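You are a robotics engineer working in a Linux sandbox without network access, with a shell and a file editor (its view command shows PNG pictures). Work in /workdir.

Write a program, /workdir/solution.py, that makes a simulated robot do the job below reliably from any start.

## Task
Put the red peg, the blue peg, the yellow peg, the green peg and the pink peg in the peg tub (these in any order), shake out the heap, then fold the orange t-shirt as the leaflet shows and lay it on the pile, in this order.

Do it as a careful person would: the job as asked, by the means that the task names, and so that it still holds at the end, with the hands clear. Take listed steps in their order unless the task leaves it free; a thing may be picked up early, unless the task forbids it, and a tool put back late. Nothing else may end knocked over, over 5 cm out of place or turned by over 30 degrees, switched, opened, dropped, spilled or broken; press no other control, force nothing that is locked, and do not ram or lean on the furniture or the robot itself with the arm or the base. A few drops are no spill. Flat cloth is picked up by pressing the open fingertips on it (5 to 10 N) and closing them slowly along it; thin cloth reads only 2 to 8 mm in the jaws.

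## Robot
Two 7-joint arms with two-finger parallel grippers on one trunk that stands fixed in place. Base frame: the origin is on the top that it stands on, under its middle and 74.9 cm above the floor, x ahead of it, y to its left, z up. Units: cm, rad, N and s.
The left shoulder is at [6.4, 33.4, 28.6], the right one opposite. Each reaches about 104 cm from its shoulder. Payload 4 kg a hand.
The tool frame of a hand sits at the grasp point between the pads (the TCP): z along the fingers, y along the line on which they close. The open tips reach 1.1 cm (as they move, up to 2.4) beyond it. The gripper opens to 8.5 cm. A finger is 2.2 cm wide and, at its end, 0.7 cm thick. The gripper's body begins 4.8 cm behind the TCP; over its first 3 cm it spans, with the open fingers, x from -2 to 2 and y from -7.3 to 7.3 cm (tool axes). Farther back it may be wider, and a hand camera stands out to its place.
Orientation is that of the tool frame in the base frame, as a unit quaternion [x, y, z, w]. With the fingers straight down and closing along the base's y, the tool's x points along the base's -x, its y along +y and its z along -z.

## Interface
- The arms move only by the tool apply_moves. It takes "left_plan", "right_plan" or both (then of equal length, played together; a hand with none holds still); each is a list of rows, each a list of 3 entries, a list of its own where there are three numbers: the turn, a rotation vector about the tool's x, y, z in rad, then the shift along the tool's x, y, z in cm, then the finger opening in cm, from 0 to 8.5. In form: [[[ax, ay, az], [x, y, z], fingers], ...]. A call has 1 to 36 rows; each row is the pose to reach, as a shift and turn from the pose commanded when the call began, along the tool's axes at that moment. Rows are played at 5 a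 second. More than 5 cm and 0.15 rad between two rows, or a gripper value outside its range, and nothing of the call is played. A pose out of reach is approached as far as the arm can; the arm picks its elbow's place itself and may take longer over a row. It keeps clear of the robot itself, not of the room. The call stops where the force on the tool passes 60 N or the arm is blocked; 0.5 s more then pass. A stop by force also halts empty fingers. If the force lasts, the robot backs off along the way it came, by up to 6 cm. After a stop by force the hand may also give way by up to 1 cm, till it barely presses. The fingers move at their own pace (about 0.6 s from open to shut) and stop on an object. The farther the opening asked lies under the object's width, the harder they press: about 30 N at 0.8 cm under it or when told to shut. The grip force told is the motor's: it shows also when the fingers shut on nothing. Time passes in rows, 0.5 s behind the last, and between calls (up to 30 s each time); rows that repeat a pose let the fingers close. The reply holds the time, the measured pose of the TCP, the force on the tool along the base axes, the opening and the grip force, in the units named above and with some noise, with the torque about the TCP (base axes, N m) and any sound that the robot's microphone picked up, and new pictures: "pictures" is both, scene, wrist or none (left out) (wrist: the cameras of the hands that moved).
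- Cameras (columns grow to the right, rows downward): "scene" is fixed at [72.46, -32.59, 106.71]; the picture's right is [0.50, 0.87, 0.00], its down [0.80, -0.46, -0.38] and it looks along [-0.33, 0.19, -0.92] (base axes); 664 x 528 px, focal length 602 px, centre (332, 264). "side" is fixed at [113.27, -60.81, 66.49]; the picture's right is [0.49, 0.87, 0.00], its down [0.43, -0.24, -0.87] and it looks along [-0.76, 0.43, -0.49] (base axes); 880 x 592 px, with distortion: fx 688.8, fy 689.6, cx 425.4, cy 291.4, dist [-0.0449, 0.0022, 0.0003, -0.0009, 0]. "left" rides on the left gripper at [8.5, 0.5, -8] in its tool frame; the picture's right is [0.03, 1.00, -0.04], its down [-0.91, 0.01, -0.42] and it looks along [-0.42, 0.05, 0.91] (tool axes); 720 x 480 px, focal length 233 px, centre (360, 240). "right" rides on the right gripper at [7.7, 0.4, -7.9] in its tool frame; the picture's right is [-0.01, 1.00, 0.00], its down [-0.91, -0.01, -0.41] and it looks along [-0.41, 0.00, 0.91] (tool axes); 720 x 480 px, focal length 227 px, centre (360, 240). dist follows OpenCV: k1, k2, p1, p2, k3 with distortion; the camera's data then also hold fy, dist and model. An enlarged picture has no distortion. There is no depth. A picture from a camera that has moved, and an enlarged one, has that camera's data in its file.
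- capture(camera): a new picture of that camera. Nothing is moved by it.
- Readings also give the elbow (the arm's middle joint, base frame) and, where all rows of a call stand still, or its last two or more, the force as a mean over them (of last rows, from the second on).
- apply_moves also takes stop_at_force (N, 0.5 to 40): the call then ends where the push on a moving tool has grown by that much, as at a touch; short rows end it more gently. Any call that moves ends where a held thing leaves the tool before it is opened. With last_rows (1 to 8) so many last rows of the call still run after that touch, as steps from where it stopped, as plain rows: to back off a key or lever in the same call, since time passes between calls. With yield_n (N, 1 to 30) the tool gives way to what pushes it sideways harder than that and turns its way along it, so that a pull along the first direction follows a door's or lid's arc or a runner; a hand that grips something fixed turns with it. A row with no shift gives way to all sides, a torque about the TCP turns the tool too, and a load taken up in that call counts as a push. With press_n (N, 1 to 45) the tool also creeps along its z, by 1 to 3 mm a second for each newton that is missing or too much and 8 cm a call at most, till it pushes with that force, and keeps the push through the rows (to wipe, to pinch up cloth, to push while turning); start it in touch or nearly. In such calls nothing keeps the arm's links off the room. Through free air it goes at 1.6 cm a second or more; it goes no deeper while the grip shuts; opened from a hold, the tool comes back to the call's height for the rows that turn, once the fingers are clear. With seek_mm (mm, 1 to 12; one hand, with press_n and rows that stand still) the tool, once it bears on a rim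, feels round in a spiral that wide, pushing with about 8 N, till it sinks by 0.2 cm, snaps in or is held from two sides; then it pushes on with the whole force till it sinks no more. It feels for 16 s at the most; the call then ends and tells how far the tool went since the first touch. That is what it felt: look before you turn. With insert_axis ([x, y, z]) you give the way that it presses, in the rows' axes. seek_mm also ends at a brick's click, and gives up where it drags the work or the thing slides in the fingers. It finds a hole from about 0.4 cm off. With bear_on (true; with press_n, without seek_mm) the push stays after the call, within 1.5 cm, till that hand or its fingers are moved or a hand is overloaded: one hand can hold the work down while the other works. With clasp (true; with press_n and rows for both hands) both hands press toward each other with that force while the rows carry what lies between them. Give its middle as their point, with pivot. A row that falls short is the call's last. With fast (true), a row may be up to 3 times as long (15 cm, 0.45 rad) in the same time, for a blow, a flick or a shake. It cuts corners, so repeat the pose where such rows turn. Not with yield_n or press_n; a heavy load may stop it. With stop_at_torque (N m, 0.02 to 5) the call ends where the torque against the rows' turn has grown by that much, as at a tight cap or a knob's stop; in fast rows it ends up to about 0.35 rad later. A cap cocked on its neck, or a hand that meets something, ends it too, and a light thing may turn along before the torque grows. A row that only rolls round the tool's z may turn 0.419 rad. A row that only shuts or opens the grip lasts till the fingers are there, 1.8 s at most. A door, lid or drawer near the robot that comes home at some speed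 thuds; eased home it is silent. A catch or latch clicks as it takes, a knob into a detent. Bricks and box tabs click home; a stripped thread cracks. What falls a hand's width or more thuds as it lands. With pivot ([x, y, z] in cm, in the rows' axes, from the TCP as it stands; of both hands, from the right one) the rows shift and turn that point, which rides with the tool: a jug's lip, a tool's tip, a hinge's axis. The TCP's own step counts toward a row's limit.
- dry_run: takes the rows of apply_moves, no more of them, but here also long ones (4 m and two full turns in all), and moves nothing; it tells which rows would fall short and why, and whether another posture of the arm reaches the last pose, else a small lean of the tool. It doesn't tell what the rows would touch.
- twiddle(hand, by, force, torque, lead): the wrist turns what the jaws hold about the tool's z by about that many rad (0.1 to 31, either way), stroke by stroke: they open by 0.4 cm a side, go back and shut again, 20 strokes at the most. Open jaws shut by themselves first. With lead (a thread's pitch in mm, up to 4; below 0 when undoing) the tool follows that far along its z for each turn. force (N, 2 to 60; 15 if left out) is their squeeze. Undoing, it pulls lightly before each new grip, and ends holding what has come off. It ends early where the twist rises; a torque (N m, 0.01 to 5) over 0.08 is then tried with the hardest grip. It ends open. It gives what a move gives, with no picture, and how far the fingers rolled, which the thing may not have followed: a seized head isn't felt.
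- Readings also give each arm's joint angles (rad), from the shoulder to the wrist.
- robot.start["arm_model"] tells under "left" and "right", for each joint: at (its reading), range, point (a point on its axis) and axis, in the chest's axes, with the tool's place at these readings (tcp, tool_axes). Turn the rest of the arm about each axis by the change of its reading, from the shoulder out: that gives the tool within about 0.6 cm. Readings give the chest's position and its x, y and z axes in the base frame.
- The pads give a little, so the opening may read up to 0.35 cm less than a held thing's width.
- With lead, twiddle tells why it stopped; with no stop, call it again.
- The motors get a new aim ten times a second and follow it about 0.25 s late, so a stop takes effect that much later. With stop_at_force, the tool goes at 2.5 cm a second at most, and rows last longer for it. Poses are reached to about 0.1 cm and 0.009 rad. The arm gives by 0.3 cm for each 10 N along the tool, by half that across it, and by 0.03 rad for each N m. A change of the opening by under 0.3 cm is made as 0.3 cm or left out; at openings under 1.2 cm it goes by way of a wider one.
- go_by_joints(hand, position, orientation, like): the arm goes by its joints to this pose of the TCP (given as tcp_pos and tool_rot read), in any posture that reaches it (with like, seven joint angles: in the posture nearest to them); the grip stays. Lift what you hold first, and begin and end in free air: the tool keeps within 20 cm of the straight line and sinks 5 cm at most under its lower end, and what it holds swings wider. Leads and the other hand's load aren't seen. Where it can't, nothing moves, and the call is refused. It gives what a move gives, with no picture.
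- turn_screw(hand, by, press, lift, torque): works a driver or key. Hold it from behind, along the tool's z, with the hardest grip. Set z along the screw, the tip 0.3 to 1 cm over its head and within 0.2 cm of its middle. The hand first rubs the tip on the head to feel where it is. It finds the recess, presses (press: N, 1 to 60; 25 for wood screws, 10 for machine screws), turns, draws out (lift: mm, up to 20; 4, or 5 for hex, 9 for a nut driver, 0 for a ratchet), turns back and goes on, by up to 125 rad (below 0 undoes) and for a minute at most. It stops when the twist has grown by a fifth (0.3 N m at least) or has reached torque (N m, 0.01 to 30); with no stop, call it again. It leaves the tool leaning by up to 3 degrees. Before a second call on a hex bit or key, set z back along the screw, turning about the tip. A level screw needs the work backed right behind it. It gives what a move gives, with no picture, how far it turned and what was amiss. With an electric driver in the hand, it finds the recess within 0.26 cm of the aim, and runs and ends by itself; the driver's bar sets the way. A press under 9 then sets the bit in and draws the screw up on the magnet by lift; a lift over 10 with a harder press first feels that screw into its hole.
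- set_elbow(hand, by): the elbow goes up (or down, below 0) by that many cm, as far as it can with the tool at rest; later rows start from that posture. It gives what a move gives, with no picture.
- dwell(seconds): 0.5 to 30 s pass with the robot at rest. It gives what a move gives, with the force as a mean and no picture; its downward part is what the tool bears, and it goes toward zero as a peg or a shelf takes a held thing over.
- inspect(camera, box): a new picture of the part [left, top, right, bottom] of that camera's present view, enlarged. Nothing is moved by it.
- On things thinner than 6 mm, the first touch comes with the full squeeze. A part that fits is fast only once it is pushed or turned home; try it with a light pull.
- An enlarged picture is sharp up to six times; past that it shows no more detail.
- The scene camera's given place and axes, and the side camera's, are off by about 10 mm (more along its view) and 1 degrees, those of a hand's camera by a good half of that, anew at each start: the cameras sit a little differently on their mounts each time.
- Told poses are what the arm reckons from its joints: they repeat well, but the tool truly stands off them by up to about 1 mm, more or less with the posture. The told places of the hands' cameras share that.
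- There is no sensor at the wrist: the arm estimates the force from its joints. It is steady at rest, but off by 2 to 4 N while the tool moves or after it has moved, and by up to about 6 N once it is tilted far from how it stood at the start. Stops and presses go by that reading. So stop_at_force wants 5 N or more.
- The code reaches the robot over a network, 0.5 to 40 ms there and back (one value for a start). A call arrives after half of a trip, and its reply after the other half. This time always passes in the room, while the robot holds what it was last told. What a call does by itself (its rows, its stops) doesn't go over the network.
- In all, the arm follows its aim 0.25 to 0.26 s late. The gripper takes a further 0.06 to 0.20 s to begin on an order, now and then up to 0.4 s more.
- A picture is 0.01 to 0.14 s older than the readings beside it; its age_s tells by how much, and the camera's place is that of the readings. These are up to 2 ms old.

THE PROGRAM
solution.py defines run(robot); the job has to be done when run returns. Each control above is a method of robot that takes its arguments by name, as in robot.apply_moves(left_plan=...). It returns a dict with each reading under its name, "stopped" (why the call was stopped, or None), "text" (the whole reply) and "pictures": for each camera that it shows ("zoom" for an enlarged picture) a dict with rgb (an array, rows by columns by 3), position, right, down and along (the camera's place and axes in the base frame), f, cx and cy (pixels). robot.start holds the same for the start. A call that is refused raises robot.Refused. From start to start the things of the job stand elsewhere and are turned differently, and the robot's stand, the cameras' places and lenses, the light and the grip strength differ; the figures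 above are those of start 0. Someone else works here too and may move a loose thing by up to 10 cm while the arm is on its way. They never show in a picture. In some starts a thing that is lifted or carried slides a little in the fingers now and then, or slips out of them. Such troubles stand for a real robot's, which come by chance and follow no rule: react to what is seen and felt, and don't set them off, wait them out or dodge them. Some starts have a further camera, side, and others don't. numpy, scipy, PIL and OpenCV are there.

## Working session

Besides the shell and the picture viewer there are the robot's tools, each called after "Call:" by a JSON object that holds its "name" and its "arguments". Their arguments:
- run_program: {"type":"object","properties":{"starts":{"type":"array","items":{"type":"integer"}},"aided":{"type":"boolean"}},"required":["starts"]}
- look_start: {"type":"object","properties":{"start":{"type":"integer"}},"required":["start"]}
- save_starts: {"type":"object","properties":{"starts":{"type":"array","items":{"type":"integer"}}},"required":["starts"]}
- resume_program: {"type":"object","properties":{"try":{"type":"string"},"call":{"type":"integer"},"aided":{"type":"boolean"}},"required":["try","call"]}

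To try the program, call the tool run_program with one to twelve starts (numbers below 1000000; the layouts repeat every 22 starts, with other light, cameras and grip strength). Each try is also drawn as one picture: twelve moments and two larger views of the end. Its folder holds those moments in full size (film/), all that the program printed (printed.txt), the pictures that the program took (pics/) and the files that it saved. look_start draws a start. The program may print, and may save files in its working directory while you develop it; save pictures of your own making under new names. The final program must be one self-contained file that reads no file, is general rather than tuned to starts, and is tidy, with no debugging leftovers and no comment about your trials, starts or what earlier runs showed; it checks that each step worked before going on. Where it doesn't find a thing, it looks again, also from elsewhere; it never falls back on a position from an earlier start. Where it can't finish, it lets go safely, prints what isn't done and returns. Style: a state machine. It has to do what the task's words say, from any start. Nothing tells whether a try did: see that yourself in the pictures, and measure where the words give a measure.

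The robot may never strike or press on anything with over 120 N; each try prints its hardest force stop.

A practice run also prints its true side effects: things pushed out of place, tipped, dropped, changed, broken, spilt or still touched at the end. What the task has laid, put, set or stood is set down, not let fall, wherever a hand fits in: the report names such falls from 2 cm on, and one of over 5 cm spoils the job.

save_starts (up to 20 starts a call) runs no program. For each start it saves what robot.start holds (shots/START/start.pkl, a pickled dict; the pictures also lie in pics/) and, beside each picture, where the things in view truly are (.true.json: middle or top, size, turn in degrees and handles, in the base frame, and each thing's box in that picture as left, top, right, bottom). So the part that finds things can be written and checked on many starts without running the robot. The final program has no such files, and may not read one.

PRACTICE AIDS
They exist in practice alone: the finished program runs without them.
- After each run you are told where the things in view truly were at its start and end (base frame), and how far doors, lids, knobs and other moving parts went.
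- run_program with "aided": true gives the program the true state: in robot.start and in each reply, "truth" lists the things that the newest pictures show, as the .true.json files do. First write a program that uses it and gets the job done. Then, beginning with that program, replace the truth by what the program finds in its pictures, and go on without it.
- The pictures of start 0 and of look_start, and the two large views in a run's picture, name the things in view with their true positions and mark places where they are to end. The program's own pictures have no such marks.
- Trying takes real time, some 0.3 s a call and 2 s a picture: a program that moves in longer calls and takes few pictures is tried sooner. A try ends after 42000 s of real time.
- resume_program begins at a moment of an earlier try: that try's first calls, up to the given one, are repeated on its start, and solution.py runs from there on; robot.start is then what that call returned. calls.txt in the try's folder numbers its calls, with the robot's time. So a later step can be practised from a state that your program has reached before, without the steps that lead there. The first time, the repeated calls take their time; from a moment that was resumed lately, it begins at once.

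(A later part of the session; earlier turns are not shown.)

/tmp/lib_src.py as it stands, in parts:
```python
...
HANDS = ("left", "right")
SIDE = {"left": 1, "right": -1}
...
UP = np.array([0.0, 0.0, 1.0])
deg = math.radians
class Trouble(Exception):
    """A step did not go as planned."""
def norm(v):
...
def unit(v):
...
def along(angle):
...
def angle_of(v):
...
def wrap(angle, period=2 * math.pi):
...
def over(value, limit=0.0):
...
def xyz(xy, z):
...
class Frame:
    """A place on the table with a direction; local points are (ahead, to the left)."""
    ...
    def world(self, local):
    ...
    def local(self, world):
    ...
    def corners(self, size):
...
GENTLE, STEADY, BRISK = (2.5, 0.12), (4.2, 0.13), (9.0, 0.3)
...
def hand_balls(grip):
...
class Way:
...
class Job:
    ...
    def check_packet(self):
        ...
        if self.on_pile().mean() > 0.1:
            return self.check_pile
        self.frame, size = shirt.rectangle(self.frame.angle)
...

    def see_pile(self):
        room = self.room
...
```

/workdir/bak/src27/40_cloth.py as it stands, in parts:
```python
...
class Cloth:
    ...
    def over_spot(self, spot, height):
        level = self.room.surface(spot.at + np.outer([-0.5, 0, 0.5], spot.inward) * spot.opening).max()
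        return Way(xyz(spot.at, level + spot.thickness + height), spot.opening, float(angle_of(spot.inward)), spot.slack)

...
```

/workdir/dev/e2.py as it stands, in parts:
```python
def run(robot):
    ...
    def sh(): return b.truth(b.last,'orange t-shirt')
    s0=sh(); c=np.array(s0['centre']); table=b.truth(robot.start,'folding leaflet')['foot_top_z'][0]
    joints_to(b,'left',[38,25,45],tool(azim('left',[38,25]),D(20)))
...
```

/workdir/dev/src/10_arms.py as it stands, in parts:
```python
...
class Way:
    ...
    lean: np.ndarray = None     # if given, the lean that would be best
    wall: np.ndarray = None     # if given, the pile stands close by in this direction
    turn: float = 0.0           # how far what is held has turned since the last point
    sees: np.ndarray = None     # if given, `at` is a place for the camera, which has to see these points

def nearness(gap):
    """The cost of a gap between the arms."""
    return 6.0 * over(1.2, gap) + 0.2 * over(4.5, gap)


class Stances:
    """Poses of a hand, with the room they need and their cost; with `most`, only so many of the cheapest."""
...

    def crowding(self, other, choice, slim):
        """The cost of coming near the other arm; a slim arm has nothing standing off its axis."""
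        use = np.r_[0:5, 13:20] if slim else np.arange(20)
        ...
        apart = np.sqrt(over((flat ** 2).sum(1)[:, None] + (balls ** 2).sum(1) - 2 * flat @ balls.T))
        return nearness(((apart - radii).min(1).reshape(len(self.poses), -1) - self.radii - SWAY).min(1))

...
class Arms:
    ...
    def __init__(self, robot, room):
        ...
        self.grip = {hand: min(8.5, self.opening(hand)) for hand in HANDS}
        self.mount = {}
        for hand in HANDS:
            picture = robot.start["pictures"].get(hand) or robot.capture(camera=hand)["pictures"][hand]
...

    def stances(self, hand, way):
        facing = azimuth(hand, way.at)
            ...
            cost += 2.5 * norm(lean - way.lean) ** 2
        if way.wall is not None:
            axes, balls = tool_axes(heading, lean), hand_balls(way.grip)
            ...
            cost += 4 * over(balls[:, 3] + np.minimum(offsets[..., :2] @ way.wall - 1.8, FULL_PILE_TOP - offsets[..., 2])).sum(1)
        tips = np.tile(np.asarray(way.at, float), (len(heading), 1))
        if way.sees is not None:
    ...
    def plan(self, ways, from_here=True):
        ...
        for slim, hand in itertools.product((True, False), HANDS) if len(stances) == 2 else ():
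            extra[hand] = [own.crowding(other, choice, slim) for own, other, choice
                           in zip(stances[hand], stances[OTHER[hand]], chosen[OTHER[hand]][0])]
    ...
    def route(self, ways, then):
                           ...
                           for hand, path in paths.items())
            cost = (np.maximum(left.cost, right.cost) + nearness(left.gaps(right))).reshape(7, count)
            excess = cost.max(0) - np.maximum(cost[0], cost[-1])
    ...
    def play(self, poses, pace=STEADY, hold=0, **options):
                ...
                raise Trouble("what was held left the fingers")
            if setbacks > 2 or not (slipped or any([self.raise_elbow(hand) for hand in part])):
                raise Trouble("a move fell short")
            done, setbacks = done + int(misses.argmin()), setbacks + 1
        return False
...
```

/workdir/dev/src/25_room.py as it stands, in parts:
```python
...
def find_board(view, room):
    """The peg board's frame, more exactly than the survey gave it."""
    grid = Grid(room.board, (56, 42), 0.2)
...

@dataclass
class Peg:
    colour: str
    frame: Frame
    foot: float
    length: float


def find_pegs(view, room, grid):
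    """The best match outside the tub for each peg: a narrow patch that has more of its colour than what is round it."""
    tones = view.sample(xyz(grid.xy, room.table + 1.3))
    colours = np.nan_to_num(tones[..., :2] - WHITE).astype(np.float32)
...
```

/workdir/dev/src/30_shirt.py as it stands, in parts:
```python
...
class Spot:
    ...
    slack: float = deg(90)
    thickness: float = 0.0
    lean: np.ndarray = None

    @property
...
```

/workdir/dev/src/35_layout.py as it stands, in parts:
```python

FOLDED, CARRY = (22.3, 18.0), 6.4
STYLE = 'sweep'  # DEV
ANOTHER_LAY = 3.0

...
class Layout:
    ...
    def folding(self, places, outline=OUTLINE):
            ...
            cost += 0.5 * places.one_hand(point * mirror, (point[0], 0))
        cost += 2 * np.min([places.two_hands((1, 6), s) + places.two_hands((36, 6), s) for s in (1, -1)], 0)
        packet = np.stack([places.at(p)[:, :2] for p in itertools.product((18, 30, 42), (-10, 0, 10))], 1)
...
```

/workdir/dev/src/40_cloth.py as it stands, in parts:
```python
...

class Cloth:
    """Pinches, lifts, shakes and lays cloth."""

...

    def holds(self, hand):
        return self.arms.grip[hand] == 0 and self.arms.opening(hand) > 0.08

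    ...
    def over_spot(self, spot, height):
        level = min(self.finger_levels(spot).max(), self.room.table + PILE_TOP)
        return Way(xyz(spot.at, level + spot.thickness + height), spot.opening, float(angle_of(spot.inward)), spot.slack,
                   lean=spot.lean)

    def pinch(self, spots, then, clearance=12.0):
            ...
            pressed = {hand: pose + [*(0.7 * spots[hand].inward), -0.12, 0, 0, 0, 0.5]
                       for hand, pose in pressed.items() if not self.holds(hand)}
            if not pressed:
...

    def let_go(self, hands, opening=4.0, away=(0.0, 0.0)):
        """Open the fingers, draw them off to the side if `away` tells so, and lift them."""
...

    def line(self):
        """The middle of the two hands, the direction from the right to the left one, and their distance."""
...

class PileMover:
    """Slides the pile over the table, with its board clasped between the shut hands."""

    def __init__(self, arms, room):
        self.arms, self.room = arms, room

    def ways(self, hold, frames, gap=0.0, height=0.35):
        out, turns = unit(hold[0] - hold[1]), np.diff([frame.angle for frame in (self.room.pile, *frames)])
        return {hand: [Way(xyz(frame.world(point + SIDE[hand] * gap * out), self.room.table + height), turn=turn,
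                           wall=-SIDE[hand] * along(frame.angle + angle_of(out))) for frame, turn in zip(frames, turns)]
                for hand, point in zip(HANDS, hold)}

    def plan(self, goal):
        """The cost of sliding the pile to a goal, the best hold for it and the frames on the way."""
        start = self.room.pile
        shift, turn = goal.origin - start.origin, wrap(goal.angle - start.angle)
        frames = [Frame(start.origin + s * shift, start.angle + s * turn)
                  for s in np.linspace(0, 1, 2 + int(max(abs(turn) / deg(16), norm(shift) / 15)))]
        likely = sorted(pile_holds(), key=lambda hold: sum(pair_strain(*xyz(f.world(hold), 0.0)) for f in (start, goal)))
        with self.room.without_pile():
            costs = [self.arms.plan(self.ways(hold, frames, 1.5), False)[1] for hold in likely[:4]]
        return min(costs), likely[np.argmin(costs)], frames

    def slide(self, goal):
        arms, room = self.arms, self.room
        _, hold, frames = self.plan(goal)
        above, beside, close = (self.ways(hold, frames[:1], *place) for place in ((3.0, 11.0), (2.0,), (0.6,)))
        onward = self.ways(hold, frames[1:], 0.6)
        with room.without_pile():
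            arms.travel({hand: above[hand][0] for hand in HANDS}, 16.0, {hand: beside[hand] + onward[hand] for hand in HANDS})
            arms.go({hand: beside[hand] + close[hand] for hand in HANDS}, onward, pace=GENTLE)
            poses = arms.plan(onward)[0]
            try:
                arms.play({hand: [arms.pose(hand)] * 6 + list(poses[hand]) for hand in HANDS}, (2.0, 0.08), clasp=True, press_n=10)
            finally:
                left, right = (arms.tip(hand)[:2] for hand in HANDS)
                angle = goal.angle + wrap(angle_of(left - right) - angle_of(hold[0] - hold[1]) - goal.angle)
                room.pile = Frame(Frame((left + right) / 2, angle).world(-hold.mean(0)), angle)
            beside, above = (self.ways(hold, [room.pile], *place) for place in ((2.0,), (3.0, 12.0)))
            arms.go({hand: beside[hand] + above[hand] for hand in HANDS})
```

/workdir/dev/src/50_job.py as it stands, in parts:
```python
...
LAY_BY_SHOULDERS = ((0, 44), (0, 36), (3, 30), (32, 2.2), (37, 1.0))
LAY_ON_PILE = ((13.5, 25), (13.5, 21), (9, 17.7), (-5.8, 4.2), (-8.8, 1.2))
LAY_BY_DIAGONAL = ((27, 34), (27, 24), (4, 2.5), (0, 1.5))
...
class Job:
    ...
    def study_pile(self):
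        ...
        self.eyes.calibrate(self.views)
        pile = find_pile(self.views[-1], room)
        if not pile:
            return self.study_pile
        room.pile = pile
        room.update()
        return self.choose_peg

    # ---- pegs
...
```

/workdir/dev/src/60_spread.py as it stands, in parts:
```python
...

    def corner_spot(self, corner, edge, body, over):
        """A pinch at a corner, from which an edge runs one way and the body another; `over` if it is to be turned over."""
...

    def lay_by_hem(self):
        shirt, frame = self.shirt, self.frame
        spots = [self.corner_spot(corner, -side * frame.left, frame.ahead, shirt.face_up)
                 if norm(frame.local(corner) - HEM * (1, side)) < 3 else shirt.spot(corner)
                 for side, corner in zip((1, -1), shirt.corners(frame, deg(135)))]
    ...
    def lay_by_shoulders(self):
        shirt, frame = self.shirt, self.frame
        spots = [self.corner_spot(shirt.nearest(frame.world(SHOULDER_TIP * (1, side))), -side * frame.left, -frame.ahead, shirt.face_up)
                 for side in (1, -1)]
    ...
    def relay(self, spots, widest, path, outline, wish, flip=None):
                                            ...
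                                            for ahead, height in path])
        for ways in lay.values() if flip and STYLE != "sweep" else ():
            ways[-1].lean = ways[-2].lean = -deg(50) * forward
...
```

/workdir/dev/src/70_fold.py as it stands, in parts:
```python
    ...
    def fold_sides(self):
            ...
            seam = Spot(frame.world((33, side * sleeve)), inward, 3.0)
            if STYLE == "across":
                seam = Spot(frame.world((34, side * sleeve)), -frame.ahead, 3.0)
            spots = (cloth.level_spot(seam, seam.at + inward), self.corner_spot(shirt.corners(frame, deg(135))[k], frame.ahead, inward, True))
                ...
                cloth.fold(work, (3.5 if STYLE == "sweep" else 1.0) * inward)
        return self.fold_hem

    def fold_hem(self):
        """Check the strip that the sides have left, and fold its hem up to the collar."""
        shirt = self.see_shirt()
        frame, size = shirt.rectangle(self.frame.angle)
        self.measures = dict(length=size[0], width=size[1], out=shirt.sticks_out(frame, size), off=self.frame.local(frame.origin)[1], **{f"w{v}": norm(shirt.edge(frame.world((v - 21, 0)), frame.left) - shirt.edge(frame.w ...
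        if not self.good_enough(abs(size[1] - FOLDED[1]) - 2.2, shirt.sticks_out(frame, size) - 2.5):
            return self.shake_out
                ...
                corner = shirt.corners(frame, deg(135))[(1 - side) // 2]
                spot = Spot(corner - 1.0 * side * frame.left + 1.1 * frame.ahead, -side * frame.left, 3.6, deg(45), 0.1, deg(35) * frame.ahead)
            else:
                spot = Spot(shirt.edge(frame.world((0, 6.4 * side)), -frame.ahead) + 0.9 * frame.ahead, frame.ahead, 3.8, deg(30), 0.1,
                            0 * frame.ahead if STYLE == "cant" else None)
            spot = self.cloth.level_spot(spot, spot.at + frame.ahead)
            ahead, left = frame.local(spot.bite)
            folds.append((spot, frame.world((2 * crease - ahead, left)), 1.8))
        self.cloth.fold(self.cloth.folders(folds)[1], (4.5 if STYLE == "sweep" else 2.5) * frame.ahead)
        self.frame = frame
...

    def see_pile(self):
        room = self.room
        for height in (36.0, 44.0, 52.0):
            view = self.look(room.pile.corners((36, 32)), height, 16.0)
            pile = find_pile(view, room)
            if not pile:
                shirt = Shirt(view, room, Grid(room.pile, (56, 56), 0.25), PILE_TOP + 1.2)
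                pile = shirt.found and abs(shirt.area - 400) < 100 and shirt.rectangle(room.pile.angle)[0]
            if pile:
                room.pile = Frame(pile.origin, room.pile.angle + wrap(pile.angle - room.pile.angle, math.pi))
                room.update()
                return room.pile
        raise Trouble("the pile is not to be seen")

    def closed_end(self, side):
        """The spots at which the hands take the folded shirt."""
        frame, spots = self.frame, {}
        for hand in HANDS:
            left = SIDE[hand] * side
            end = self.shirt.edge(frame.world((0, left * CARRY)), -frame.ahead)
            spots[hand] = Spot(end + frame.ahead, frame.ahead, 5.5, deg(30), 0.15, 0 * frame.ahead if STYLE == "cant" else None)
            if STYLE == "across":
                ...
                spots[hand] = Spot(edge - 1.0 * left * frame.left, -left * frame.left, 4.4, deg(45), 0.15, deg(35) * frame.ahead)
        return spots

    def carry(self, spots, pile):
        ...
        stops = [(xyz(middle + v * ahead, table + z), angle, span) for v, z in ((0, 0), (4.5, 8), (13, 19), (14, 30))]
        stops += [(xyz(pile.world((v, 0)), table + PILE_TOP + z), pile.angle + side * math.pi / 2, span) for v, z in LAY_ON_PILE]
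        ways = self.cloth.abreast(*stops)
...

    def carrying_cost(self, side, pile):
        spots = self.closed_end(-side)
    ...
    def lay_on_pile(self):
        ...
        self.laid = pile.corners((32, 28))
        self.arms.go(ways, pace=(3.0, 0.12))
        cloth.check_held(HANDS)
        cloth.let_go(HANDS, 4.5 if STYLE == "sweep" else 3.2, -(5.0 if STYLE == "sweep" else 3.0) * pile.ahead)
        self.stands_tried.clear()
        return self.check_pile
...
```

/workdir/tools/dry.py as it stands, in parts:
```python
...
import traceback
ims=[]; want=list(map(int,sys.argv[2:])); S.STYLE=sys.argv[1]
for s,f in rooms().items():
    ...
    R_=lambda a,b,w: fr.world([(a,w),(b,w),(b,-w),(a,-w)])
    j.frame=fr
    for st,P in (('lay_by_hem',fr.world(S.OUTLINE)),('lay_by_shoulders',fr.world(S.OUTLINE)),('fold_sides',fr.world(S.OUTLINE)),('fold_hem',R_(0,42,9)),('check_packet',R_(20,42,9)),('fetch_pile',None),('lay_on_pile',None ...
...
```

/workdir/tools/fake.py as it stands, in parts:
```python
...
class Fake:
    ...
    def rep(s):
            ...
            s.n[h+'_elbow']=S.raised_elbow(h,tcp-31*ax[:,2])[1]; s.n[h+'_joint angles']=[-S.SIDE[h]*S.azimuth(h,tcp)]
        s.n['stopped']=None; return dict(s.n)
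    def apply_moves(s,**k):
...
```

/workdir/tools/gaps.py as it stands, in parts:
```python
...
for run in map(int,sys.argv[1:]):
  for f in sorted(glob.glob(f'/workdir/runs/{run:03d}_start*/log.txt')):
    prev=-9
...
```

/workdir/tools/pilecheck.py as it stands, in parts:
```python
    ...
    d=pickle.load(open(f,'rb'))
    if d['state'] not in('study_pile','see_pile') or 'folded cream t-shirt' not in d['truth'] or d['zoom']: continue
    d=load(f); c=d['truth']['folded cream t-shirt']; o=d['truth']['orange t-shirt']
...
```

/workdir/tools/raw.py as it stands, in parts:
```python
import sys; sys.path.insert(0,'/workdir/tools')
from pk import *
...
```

```bash
cd /workdir && cat > tools/moved.py <<'E'
"""moved.py RUN: when did the tub, leaflet, peg board or pile move"""
import sys,math; sys.path.insert(0,'/workdir/tools')
from pk import *
run=int(sys.argv[1])
for dname in sorted(glob.glob(f'/workdir/runs/{run:03d}_start*'),key=lambda n:int(n.split('start')[1])):
    s=int(dname.split('start')[1]); last={}
    for f in files(run,s):
        d=pickle.load(open(f,'rb'))
        for n in ('peg tub','folding leaflet','peg board','folded cream t-shirt'):
            t=d['truth'].get(n)
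            if not t: continue
            if n in last and (S.norm(np.subtract(t['centre'],last[n]['centre']))>0.7 or abs(S.wrap(t['yaw']-last[n]['yaw'],180))>4) and d['state'] not in ('see_pile','check_pile'):
                print(s,n,f"c{last[n]['call']}..{t['call']}",d['state'],np.subtract(t['centre'],last[n]['centre']).round(1),t['yaw']-last[n]['yaw'])
            last[n]=t
E
python3 tools/moved.py 28
```

```text
2 folding leaflet c397..408 judge [-0.4  1.5  0. ] 2.0
3 peg tub c419..430 check_packet [-2.2  0.2  0. ] -6.0
7 folded cream t-shirt c191..197 check_packet [-24.2 -11.2   0. ] -92.0
9 folded cream t-shirt c208..214 check_packet [-8.4 -0.9  0. ] -89.0
12 folded cream t-shirt c125..139 judge [0.8 0.5 0. ] 5.0
12 peg tub c177..186 check_packet [-3.   0.4  0. ] -2.0
12 folded cream t-shirt c291..309 judge [-3.2 -0.2  0. ] -1.0
12 folded cream t-shirt c322..331 fold_hem [ 0.2 -0.7  0. ] 1.0
12 peg tub c331..343 check_packet [-2.8 -0.3  0. ] 0.0
12 peg board c331..340 check_packet [-3.  -0.2  0. ] 0.0
15 peg tub c142..153 judge [-1.6  0.1  0. ] 7.0
```

```bash
cd /workdir/tools && python3 - <<'E'
from ed import F
with F('10') as f:
    f.rep("    wall: np.ndarray = None     # if given, the pile stands close by in this direction\n","    pile: Frame = None          # if given, the pile stands close by in this frame\n")
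    f.between("        if way.wall is not None:","        tips = np.tile(",'''        if way.pile:
            axes, balls = tool_axes(heading, lean), hand_balls(way.grip)
            points = way.at + balls[:, :3] @ axes.transpose(0, 2, 1) - tip_offset(axes, way.grip)[:, None]
            outside = xyz(np.abs(way.pile.local(points[..., :2])) - np.divide(PILE, 2), points[..., 2] - way.at[2] - FULL_PILE_TOP + 1)
            cost += 4 * over(balls[:, 3], norm(over(outside))).sum(1)
''')
    f.rep('''    def crowding(self, other, choice, slim):
        """The cost of coming near the other arm; a slim arm has nothing standing off its axis."""''','''    def gaps_to(self, other, choice, slim):
        """The gaps to one pose of the other arm; a slim arm has nothing standing off its axis."""''')
    f.rep("return nearness(((apart - radii).min(1).reshape(len(self.poses), -1) - self.radii - SWAY).min(1))","return ((apart - radii).min(1).reshape(len(self.poses), -1) - self.radii - SWAY).min(1)")
    f.rep('''def nearness(gap):
    """The cost of a gap between the arms."""
    return 6.0 * over(1.2, gap) + 0.2 * over(4.5, gap)


''','')
    f.rep("[own.crowding(other, choice, slim) for","[self.nearness(own.gaps_to(other, choice, slim)) for")
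    f.rep("+ nearness(left.gaps(right)))","+ self.nearness(left.gaps(right)))")
    f.rep('''    def stances(self, hand, way):''','''    def nearness(self, gap):
        """The cost of a gap between the arms; it grows each time that they have been in each other's way."""
        return 6.0 * over(1.2, gap) + (0.25 + 0.5 * min(self.meetings, 3)) * over(4.5, gap)

    def stances(self, hand, way):''')
    f.rep("        self.mount = {}\n","        self.meetings = 0\n        self.mount = {}\n")
    f.rep('''            if setbacks > 2 or not (slipped or any([self.raise_elbow(hand) for hand in part])):
''','''            if setbacks > 2 or not (slipped or any([self.raise_elbow(hand) for hand in part])):
                self.meetings += "other arm" in reply["text"]
''')
with F('30') as f:
    f.rep("    thickness: float = 0.0\n    lean: np.ndarray = None\n","    thickness: float = 0.0      # how high the pressed cloth holds the fingers\n    least: float = 0.0          # how thick the pinch has to be to hold all layers\n")
with F('35') as f:
    f.rep("STYLE = 'sweep'  # DEV\n","")
    f.rep("FOLDED, CARRY = (22.3, 18.0), 6.4","FOLDED, CARRY = (22.3, 18.0), 6.3")
    f.rep("""        cost += 2 * np.min([places.two_hands((1, 6), s)""","""        cost += sum(0.3 * over(5.0, self.room.grid.at(self.room.clear, places.at((45, left)))) ** 2 for left in (CARRY, -CARRY))
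        cost += 2 * np.min([places.two_hands((1, 6), s)""")
with F('40') as f:
    f.rep('''class Cloth:
''','''@dataclass
class Fold:
    """A spot of the cloth, where and how high it is to be let go, and how far the open fingers then stroke on."""
    spot: Spot
    target: np.ndarray
    height: float
    stroke: float


class Cloth:
''')
    f.rep('''    def holds(self, hand):
        return self.arms.grip[hand] == 0 and self.arms.opening(hand) > 0.08''','''    def holds(self, hand, least=0.0):
        return self.arms.grip[hand] == 0 and self.arms.opening(hand) > max(least, 0.08)''')
    f.rep('''spot.opening, float(angle_of(spot.inward)), spot.slack,
                   lean=spot.lean)''','''spot.opening, float(angle_of(spot.inward)), spot.slack)''')
    f.rep("if not self.holds(hand)}","if not self.holds(hand, spots[hand].least * (attempt < 2))}")
    f.between("    def let_go(","    def line(",'''    def let_go(self, hands, opening=4.0, strokes=None):
        """Open the fingers, stroke on with them to turn the pinched edge over if `strokes` tells so, and lift them."""
        arms = self.arms
        arms.nudge({hand: 0.1 * UP for hand in hands}, grip=opening)
        ends = {hand: Way(arms.tip(hand) + xyz(strokes[hand] if strokes else (0, 0), 0.0), opening, arms.pose(hand)[3] + math.pi / 2,
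                          tilt=deg(63), cant=deg(56), lean=arms.pose(hand)[4:6]) for hand in hands}
        if strokes:
            arms.go({hand: [end] for hand, end in ends.items()}, pace=(1.6, 0.1))
        arms.go({hand: [replace(end, at=end.at + 7 * UP, slack=deg(15))] for hand, end in ends.items()})

    def swing(self, fold):
        """The ways of a pinched edge as it is folded over; the last one is the end of the stroke."""
        spot, target, room = fold.spot, fold.target, self.room
        start, level, landing = spot.bite, room.surface(spot.at), room.surface(target) + fold.height
        t = np.array([0.17, 0.35, 0.55, 0.78, 1.0])
        share = 0.3 * (1 - np.cos(math.pi * t)) + 0.4 * t
        arc = xyz(start + share[:, None] * (target - start),
                  level + share * (landing - level) + (0.36 * norm(target - start) + 0.5) * np.sin(math.pi * t))
        return [Way(point, 0.0, float(angle_of(spot.inward)), min(spot.slack + deg(15), deg(90)), deg(56), deg(48))
                for point in (*arc, xyz(target + self.free_stroke(target, spot.inward, fold.stroke), landing))]

    def free_stroke(self, start, direction, most):
        """As much of a stroke as keeps the fingers off the things on the table."""
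        lengths = np.arange(0, most + 0.1, 0.5)
        free = self.room.grid.at(self.room.clear, start[:2] + (lengths[:, None] + 2.0) * direction) > 2.0
        return lengths[np.logical_and.accumulate(free)].max(initial=0.0) * direction

    def folders(self, folds):
        """The cost of making these folds at once, and which hand is to make which."""
        choices = []
        for hands in itertools.permutations(HANDS, len(folds)):
            ways = {hand: [self.over_spot(fold.spot, 0.0), *self.swing(fold)[2::3]] for hand, fold in zip(hands, folds)}
            choices.append((self.arms.cost(ways), dict(zip(hands, folds))))
        return min(choices, key=lambda choice: choice[0])

    def fold(self, folds):
        ways = {hand: self.swing(fold) for hand, fold in folds.items()}
        self.pinch({hand: fold.spot for hand, fold in folds.items()}, ways)
        self.lay(ways, 3.5, (3.2, 0.13))

    def lay(self, ways, opening, pace=STEADY):
        """Carry the cloth through all ways but the last, let go of it and stroke on to the last."""
        self.arms.go({hand: path[:-1] for hand, path in ways.items()}, {hand: path[-1:] for hand, path in ways.items()}, pace=pace)
        self.check_held(ways)
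        self.let_go(ways, opening, {hand: path[-1].at - path[-2].at for hand, path in ways.items()})

''')
    f.between("\n\n\nclass PileMover",None,'''

class PileMover:
    """Slides the pile over the table, with its board clasped between the flat sides of the shut fingers."""

    def __init__(self, arms, room):
        self.arms, self.room = arms, room

    def ways(self, hold, frames, gap=0.0, height=0.2):
        out, turns = unit(hold[0] - hold[1]), np.diff([frame.angle for frame in (frames[0], *frames)])
        return {hand: [Way(xyz(frame.world(point + SIDE[hand] * gap * out), self.room.table + height), 0.0,
                           frame.angle + angle_of(out) + math.pi / 2, deg(15), deg(14), deg(56), turn=turn, pile=frame,
                           lean=-SIDE[hand] * deg(5) * along(frame.angle + angle_of(out))) for frame, turn in zip(frames, turns)]
                for hand, point in zip(HANDS, hold)}

    def above(self, hold, frame):
        return {hand: replace(path[0], tilt=deg(42)) for hand, path in self.ways(hold, [frame], 2.0, 10.5).items()}

    def plan(self, goal):
        """The cost of sliding the pile to a goal, the best hold for it and the frames on the way."""
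        start, costs = self.room.pile, []
        shift, turn = goal.origin - start.origin, wrap(goal.angle - start.angle)
        frames = [Frame(start.origin + s * shift, start.angle + s * turn)
                  for s in np.linspace(0, 1, 2 + int(max(abs(turn) / deg(16), norm(shift) / 15)))]
        likely = sorted(pile_holds(), key=lambda hold: sum(pair_strain(*xyz(f.world(hold), 0.0)) for f in (start, goal)))
        with self.room.without_pile():
            for hold in likely[:4]:
                first, slide, last = self.above(hold, start), self.ways(hold, frames, 1.5), self.above(hold, frames[-1])
                costs.append(self.arms.plan({hand: [first[hand], *slide[hand], last[hand]] for hand in HANDS}, False)[1])
        return min(costs), likely[np.argmin(costs)], frames

    def slide(self, goal):
        arms, room = self.arms, self.room
        _, hold, frames = self.plan(goal)
        beside, onward = self.ways(hold, frames[:1], 1.8), self.ways(hold, frames, 0.7)
        with room.without_pile():
            arms.travel(self.above(hold, room.pile), 16.0, {hand: beside[hand] + onward[hand] for hand in HANDS})
            arms.go({hand: beside[hand] + onward[hand][:1] for hand in HANDS}, onward, pace=GENTLE)
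            poses = arms.plan(onward)[0]
            try:
                arms.play({hand: [poses[hand][0]] * 7 + list(poses[hand]) for hand in HANDS}, (2.0, 0.08), clasp=True, press_n=12)
            finally:
                left, right = (arms.tip(hand)[:2] for hand in HANDS)
                angle = goal.angle + wrap(angle_of(left - right) - angle_of(hold[0] - hold[1]) - goal.angle)
                room.pile = Frame(Frame((left + right) / 2, angle).world(-hold.mean(0)), angle)
            beside, above = self.ways(hold, [room.pile], 1.8), self.above(hold, room.pile)
            arms.go({hand: beside[hand] + [above[hand]] for hand in HANDS})


''')
with F('50') as f:
    f.rep("LAY_ON_PILE = ((13.5, 25), (13.5, 21), (9, 17.7), (-5.8, 4.2), (-8.8, 1.2))","LAY_ON_PILE = ((14.2, 25), (14.2, 21), (9.7, 17.7), (-5.1, 4.2), (-8.1, 1.2), (-13.1, 1.2))")
    f.rep("""        pile = find_pile(self.views[-1], room)
        if not pile:
            return self.study_pile
        room.pile = pile
        room.update()
        return self.choose_peg
""","""        aimed, found = room.pile, find_pile(self.views[-1], room)
        room.pile = found or aimed
        room.update()
        return self.choose_peg if found and norm(found.origin - aimed.origin) < 7 else self.study_pile
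""")
with F('60') as f:
    f.between("    def corner_spot(","    def lay_by_hem",'''    def corner_spot(self, corner, edge, body):
        """A pinch at a corner, from which an edge runs one way and the body another."""
        return self.cloth.level_spot(Spot(corner + 1.6 * edge + 1.1 * body, body, 3.6), corner + 9 * (edge + body))

''')
    f.rep("frame.ahead, shirt.face_up)\n                 if","frame.ahead)\n                 if")
    f.rep("-frame.ahead, shirt.face_up)","-frame.ahead)")
    f.between("        for ways in lay.values() if flip","\n\n" if False else None,'''        for path in lay.values():
            path.append(Way(path[-1].at + xyz(cloth.free_stroke(path[-1].at, forward, 5.0 * bool(flip)), 0.0)))
        cloth.lay(lay, 4.0)

''')
with F('70') as f:
    f.between('            if STYLE == "across":\n                seam','        return self.fold_hem','''            hem = self.corner_spot(shirt.corners(frame, deg(135))[k], frame.ahead, inward)
            folds = []
            for spot, crease, stroke in ((cloth.level_spot(seam, seam.at + inward), 8.8, 1.0), (hem, 9.1, 3.5)):
                ahead, left = frame.local(spot.bite)
                folds.append(Fold(spot, frame.world((ahead, 2 * side * crease - left)), 1.0, stroke))
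            together, singly = cloth.folders(folds), [cloth.folders([fold]) for fold in folds]
            for _, work in [together] if together[0] < singly[0][0] + singly[1][0] + 10 else singly:
                cloth.fold(work)
''')
    f.rep("""        shirt = self.see_shirt()
        frame, size = shirt.rectangle(self.frame.angle)
""","""        self.fallback = self.fold_hem
        shirt = self.see_shirt()
        frame, size = shirt.rectangle(self.frame.angle)
        if size[0] < FOLDED[0] + 4:
            return self.check_packet
""")
    f.rep("if not self.good_enough(abs(size[1] - FOLDED[1]) - 2.2, shirt.sticks_out(frame, size) - 2.5):","if not (self.good_enough(abs(size[1] - FOLDED[1]) - 2.2, NECK[0] - 2.5 - size[0], shirt.sticks_out(frame, size) - 2.5)\n                and self.again(\"fold the hem\", 7)):")
    f.between('            if STYLE == "across":\n                corner','            spot = self.cloth.level_spot','''            spot = Spot(shirt.edge(frame.world((0, CARRY * side)), -frame.ahead) + 0.9 * frame.ahead, frame.ahead, 3.8, deg(30), 0.1)
''')
    f.rep("folds.append((spot, frame.world((2 * crease - ahead, left)), 1.8))","folds.append(Fold(spot, frame.world((2 * crease - ahead, left)), 1.8, 4.5))")
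    f.rep(''', (4.5 if STYLE == "sweep" else 2.5) * frame.ahead)''',")")
    f.between("            spots[hand] = Spot(end + frame.ahead","        return spots","            spots[hand] = Spot(end + frame.ahead, frame.ahead, 5.5, deg(30), 0.15, 0.45)\n")
    f.between("        stops += [(xyz(pile.world","    def carrying_cost",'''        shorter = FOLDED[0] - np.ptp(self.shirt.outline @ ahead)
        stops += [(xyz(pile.world((v + shorter / 2, 0)), table + PILE_TOP + z), pile.angle + side * math.pi / 2, span - 0.2)
                  for v, z in LAY_ON_PILE]
        return {hand: path[:-2] + [replace(way, jaws=pile.angle, slack=deg(45), cant=deg(16)) for way in path[-2:]]
                for hand, path in self.cloth.abreast(*stops).items()}

''')
    f.between("        self.arms.go(ways, pace=(3.0, 0.12))","        self.stands_tried.clear()","        cloth.lay(ways, 4.5, (3.0, 0.12))\n")
    f.between("    def see_pile(","    def closed_end",'''    def see_pile(self):
        """Look for the pile where it should stand, then where it came from, till it shows in the middle of a view."""
        room = self.room
        expected = aimed = room.pile
        for height in (36.0, 44.0, 40.0, 52.0, 44.0):
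            view = self.look(aimed.corners((36, 32)), height, 16.0)
            pile = find_pile(view, room)
            if not pile:
                shirt = Shirt(view, room, Grid(aimed, (40, 40), 0.25), PILE_TOP + 1.2)
                pile = shirt.found and shirt.face_up and abs(shirt.area - 400) < 100 and shirt.rectangle(aimed.angle)[0]
            if not pile:
                aimed = self.came_from if aimed is expected and self.came_from else expected
                continue
            room.pile = Frame(pile.origin, aimed.angle + wrap(pile.angle - aimed.angle, math.pi))
            room.update()
            if norm(pile.origin - aimed.origin) < 7:
                return room.pile
            aimed = room.pile
        raise Trouble("the pile is not to be seen")

''')
E
grep -n "STYLE" ../dev/src/*; sed -i 's/self.came_from if aimed is expected and self.came_from/self.mover.came_from if aimed is expected and self.mover.came_from/' ../dev/src/70_fold.py; python3 - <<'E'
from ed import F
with F('40') as f:
    f.rep('''        self.arms, self.room = arms, room

    def ways(''','''        self.arms, self.room, self.came_from = arms, room, None

    def ways(''')
    f.rep('''        beside, onward = self.ways(hold, frames[:1], 1.8)''','''        self.came_from = room.pile
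        beside, onward = self.ways(hold, frames[:1], 1.8)''')
E
sed -i 's/; S.STYLE=sys.argv\[1\]//; s/sys.argv\[2:\]/sys.argv[1:]/; s/j.frame=fr$/j.frame=fr; j.visits["fold"]=0/' dry.py; sed -i "s/s.n\['stopped'\]=None;/s.n['stopped']=None; s.n['text']='';/" fake.py
(timeout 570 python3 dry.py 0 2 3 4 5 6 7 8 > /tmp/d1.txt 2>&1 & timeout 570 python3 dry.py 9 10 11 12 13 17 18 21 > /tmp/d2.txt 2>&1; wait; cat /tmp/d1.txt /tmp/d2.txt)
```

```text
0 side  1 bench 7.2 [48.  8.] 290 hem 1 shou 3 side 1 hem 5 pile 3 [77.  1.] 37 pile 3 pile 2 sim 139 cpu 22
0 side -1 bench 10.9 [58.  8.] 270 hem 2 shou 3 side 1 hem 4 pile 2 [80. -2.] 52 pile 3 pile 2 sim 138 cpu 21
2 side  1 bench 14.1 [ 48. -28.] 80 hem 1 shou 1 side 1 hem 3 pile 1 [82.  2.] 126 pile 17 pile 1 sim 134 cpu 21
2 side -1 bench 13.1 [60.  8.] 250 hem 1 shou 1 side 2 hem 2 pile 1 [73. -1.] 66 pile 4 pile 1 sim 130 cpu 23
3 side  1 bench 12.9 [48.  6.] 280 hem 1 shou 3 side 1 hem 2 pile 2 [ 79. -12.] 66 pile 3 pile 2 sim 135 cpu 20
3 side -1 bench 11.8 [76. -4.] 210 hem 4 shou 1 side 4 hem 3 pile 3 [76. -9.] 36 pile 2 pile 2 sim 137 cpu 22
4 side  1 bench 8.5 [48.  6.] 280 hem 1 shou 3 side 1 hem 2 pile 3 [77. -6.] 48 pile 3 pile 3 sim 136 cpu 22
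4 side -1 bench 7.0 [72. -2.] 210 hem 2 shou 1 side 3 hem 2 pile 3 [71. -6.] 33 pile 2 pile 3 sim 136 cpu 19
5 side  1 bench 10.7 [48.  8.] 280 hem 1 shou 2 side 0 hem 2 pile 2 [ 80. -15.] 46 pile 3 pile 3 sim 131 cpu 21
5 side -1 bench 11.7 [64.  6.] 250 hem 1 shou 1 side 3 hem 2 pile 2 [77. -6.] 46 pile 3 pile 2 sim 131 cpu 22
6 side  1 bench 12.3 [ 46. -36.] 80 hem 3 shou 1 side 1 hem 2 pile 2 [ 79. -10.] 42 pile 6 pile 2 sim 140 cpu 26
6 side -1 bench 11.6 [ 46. -36.] 80 hem 3 shou 1 side 1 hem 2 pile 2 [ 79. -10.] 42 pile 6 pile 2 sim 140 cpu 27
7 side  1 bench 15.3 [48.  6.] 280 hem 2 shou 3 side 0 hem 2 pile 1 [ 81. -17.] 73 pile 3 pile 1 sim 136 cpu 23
7 side -1 bench 13.2 [60. -0.] 260 hem 2 shou 4 side 1 hem 2 pile 2 [69. -5.] 13 pile 2 pile 2 sim 144 cpu 23
8 side  1 bench 8.6 [52. 14.] 280 hem 1 shou 2 side 1 hem 5 pile 2 [77.  8.] 48 pile 3 pile 2 sim 137 cpu 24
8 side -1 bench 10.3 [56. 14.] 270 hem 1 shou 2 side 1 hem 5 pile 2 [77.  5.] 48 pile 3 pile 2 sim 136 cpu 21
/workdir/view/a.png (640, 1550, 3)
9 side  1 bench 6.1 [44. 10.] 290 hem 1 shou 2 side 1 hem 4 pile 2 [74. -2.] 127 pile 10 pile 2 sim 134 cpu 23
9 side -1 bench 8.9 [ 50. -30.] 90 hem 3 shou 1 side 1 hem 1 pile 6 [ 74. -14.] 217 pile 4 pile 6 sim 144 cpu 25
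10 side  1 bench 13.1 [ 52. -28.] 90 hem 2 shou 1 side 1 hem 2 pile 1 [80.  7.] 121 pile 9 pile 1 sim 137 cpu 22
10 side -1 bench 11.6 [ 52. -28.] 90 hem 2 shou 1 side 1 hem 2 pile 1 [80.  7.] 121 pile 9 pile 1 sim 137 cpu 20
11 side  1 bench 7.9 [50.  8.] 280 hem 1 shou 3 side 1 hem 2 pile 2 [76. -3.] 25 pile 2 pile 2 sim 136 cpu 19
11 side -1 bench 9.9 [54. 10.] 270 hem 1 shou 2 side 0 hem 4 pile 1 [79. -6.] 85 pile 3 pile 2 sim 131 cpu 20
12 side  1 bench 11.5 [46.  6.] 290 hem 1 shou 3 side 1 hem 3 pile 1 [75. -5.] 121 pile 7 pile 1 sim 133 cpu 22
12 side -1 bench 12.9 [58.  4.] 260 hem 1 shou 2 side 1 hem 2 pile 1 [63. -2.] 1 pile 2 pile 1 sim 139 cpu 21
13 side  1 bench 7.2 [46.  8.] 290 hem 1 shou 3 side 1 hem 4 pile 2 [75. -4.] 128 pile 9 pile 2 sim 136 cpu 24
13 side -1 bench 6.4 [ 80. -12.] 180 hem 2 shou 1 side 2 hem 2 pile 2 [81. -1.] 53 pile 2 pile 2 sim 132 cpu 20
17 side  1 bench 18.5 [8. 6.] 10 hem 3 shou 1 side 1 hem 16 pile 0 [38. 45.] 192 pile 3 pile 0 sim 110 cpu 24
17 side -1 bench 22.2 [40. -8.] 120 hem 2 shou 6 side 0 hem 7 pile 0 [32. 51.] 192 pile 20 pile 1 sim 149 cpu 28
18 side  1 bench 10.5 [46.  8.] 280 hem 1 shou 2 side 1 hem 2 pile 1 [ 77. -14.] 71 pile 2 pile 1 sim 132 cpu 19
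18 side -1 bench 13.2 [50.  8.] 270 hem 1 shou 3 side 1 hem 2 pile 1 [74. -5.] 41 pile 4 pile 1 sim 136 cpu 24
21 side  1 bench 0.8 [30. -2.] 350 hem 1 shou 0 side 1 hem 1 pile 0 [54. 27.] 167 pile 2 pile 1 sim 125 cpu 20
21 side -1 bench 4.2 [72. -0.] 190 hem 1 shou 1 side 1 hem 1 pile 0 [42. 21.] 92 pile 8 pile 0 sim 138 cpu 23
/workdir/view/a.png (640, 1550, 3)
```

```bash
cd /workdir && ls dev dev/src tools bak && cat build.sh && wc -l dev/src/* && cat dev/hooks.py
```

```text
bak:
src27
src28

dev:
aid1.py
base0.py
e1.py
e10.py
e11.py
e12.py
e13.py
e14.py
e15.py
e16.py
e17.py
e18.py
e2.py
e3.py
e4.py
e5.py
e6.py
e7.py
e8.py
e8b.py
e9.py
hooks.py
src
style.py
upto_pegs.py

dev/src:
00_head.py
10_arms.py
20_view.py
22_eyes.py
25_room.py
30_shirt.py
35_layout.py
40_cloth.py
50_job.py
60_spread.py
70_fold.py
90_tail.py

tools:
cam.py
cl.sh
dbg.py
dry.py
ed.py
fake.py
gaps.py
last.py
lb.py
lg.py
montage.py
moved.py
ov.py
pegcheck.py
pick.py
pilecheck.py
piles.py
pk.py
raw.py
rep.sh
seq.py
styles.py
truth.py
#!/bin/sh
cd /workdir
if [ "$1" = final ]; then cat dev/src/*.py > solution.py; else cat dev/src/[0-8]*.py $EXTRA dev/src/90_tail.py dev/hooks.py $AFTER > solution.py; fi
python3 -c "import ast;ast.parse(open('/workdir/solution.py').read())"; wc -l solution.py
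    93 dev/src/00_head.py
   446 dev/src/10_arms.py
   134 dev/src/20_view.py
    52 dev/src/22_eyes.py
   249 dev/src/25_room.py
   193 dev/src/30_shirt.py
    72 dev/src/35_layout.py
   192 dev/src/40_cloth.py
   234 dev/src/50_job.py
   156 dev/src/60_spread.py
   194 dev/src/70_fold.py
     3 dev/src/90_tail.py
  2018 total


# ======== development hooks
import os, time, pickle, traceback, builtins
_lf = open("log.txt", "a"); _t0 = time.time(); _S = {"n": 0, "truth": {}, "t": 0, "pic": 0, "job": None}
def print(*a, **k):
    _lf.write(" ".join(str(x) for x in a) + "\n"); _lf.flush()
def _r(v, n=1): return np.round(np.asarray(v, float), n).tolist()
def _short(t):
    for a, b in (("the force on the tool changed by as much as was asked; the commanded pose now lies on the row's line, as far along as the tool got", "TOUCH"), (", approached as far as the arm can", ""), (" (1 is at the shoulder)", ""), ("; the commanded pose is now the measured one", ""), (" (the readings are from after the stop)", "")): t = t.replace(a, b)
    return t
_call = Arms.call
def _logged(self, control, **kw):
    _S["n"] += 1
    try: rep = _call(self, control, **kw)
    except Trouble as e:
        print("   REFUSED", control, e); raise
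    _S["t"] = self.now["t"]
    if "truth" in rep:
        tr = rep["truth"]; tr = tr["things"] if isinstance(tr, dict) else tr
        for x in tr: _S["truth"][x["name"]] = dict(x, call=_S["n"])
    rows = len(kw.get("left_plan") or kw.get("right_plan") or [])
    o = f"   c{_S['n']} [{time.time()-_t0:.0f}s] t={self.now['t']} {control[:7]}{rows or ''}"
    for h in HANDS:
        if h + "_plan" in kw or kw.get("hand") == h:
            p = self.pose(h)
            o += f" {h[0].upper()}{_r(p[:3])} h{math.degrees(p[3]):.0f} l{_r(np.degrees(p[4:6]),0)} o{self.opening(h)} F{_r(self.force(h),0)} sw{self.swivel(h):.0f}".replace(", ", ",").replace(".0,", ",").replace(".0]", "]")
    extra = [l for l in rep["text"].split("\n") if not l.startswith(("t:", "left_", "right_", "chest", "left joints", "right joints", "taken", "truth", "stops so far")) and "times; it has" not in l]
    if extra and control == "apply_moves": o += " !! " + _short(" / ".join(extra))[:200] + f" qL{self.now['left_joint angles']} qR{self.now['right_joint angles']}" * ("reach" in rep["text"])
    if control in ("capture", "inspect"):
        _S["pic"] += 1; pic = dict(next(iter(rep["pictures"].values())))
        pic["rgb"] = cv2.imencode(".jpg", np.asarray(pic["rgb"], np.uint8)[..., ::-1], [cv2.IMWRITE_JPEG_QUALITY, 97, cv2.IMWRITE_JPEG_SAMPLING_FACTOR, cv2.IMWRITE_JPEG_SAMPLING_FACTOR_444])[1]
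        pickle.dump(dict(pic=pic, hand=kw["camera"], truth=_S["truth"], state=_S.get("state"), zoom=control == "inspect", mem=_memory()), open(f"p{_S['n']:03d}.pkl", "wb"))
        sh = _S["truth"].get("orange t-shirt")
        if sh and control == "inspect": o += f" # open {sh['lies_open']} top {sh['top_z']} own {[_r(c[:2],0) for c in sh['own_corners']]} neck {_r(sh['neck'],0)}"
    print(o)
    return rep
Arms.call = _logged
def _plain(v): return ("F", v.origin, v.angle) if isinstance(v, Frame) else v
def _memory():
    j = _S["job"]
    if j is None: return None
    r = j.room
    return dict(room={k: _plain(getattr(r, k)) for k in ("table", "leaflet", "pile", "board", "tub", "heap")}, top=np.packbits(r.top), bare=np.packbits(r.bare),
                error=j.eyes.error, tint=j.eyes.tint, grip=dict(j.arms.grip),
                job={k: _plain(v) for k, v in vars(j).items() if k not in ("room", "arms", "eyes", "cloth", "views", "shirt", "peg", "pegs", "fallback", "layout", "mover", "stands_tried") and not callable(v)})
def _wrap_state(name):
    f = getattr(Job, name)
    def g(self, *a, **k):
        _S["state"] = name; print(f"== {name} t={_S['t']} c{_S['n']}")
        out = f(self, *a, **k)
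        if name in ("survey", "touch_table", "study_pile"): print("   room", {k: (_r(v.origin), round(math.degrees(v.angle))) if isinstance(v, Frame) else v for k, v in vars(self.room).items() if k in ("table", "leaflet", "pile", "board", "tub", "heap")})
        if name == "plan_layout": print("   bench", {s: (round(c, 1), _r(f.origin), round(math.degrees(f.angle))) for s, (c, f) in self.layout.benches.items()})
        if name in ("see_pile",): t = _S["truth"].get("folded cream t-shirt", {}); print("   pile", _r(self.room.pile.origin), round(math.degrees(self.room.pile.angle), 1), "true", t.get("centre"), t.get("yaw"))
        return out
    g.__name__ = name; setattr(Job, name, g)
for _n, _f in list(vars(Job).items()):
    if callable(_f) and not isinstance(_f, staticmethod) and _n not in ("__init__", "run", "again", "look", "see_shirt", "carry", "closed_end", "carrying_cost", "done", "good_enough", "on_pile", "corner_spot") and not _n.startswith("_"): _wrap_state(_n)
Job.measures = property(None, lambda self, m: print(f"   M c{_S['n']}", _S.get("state"), " ".join(f"{k}={float(v):.3g}" if abs(float(v)) < 100 else f"{k}={v:.0f}" for k, v in m.items()), "at", _r(self.frame.origin, 0), round(math.degrees(self.frame.angle)) % 360, "open", _S["truth"].get("orange t-shirt", {}).get("lies_open")))
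_plan = Arms.plan
def _lplan(self, ways, from_here=True):
    t = time.process_time(); out = _plan(self, ways, from_here)
    if from_here and out[1] > 5: print(f"   plan worst {out[1]:.1f} {time.process_time()-t:.2f}s", {h: [_r(w.at, 0) for w in ws] for h, ws in ways.items()} if out[1] > 15 else "")
    return out
Arms.plan = _lplan
def run(robot):
    try:
        _S["job"] = job = Job(robot)
        job.run()
    except Exception:
        print(traceback.format_exc())
    print(f"END t={_S['t']} real={time.time()-_t0:.0f} cpu={time.process_time():.0f}")
```

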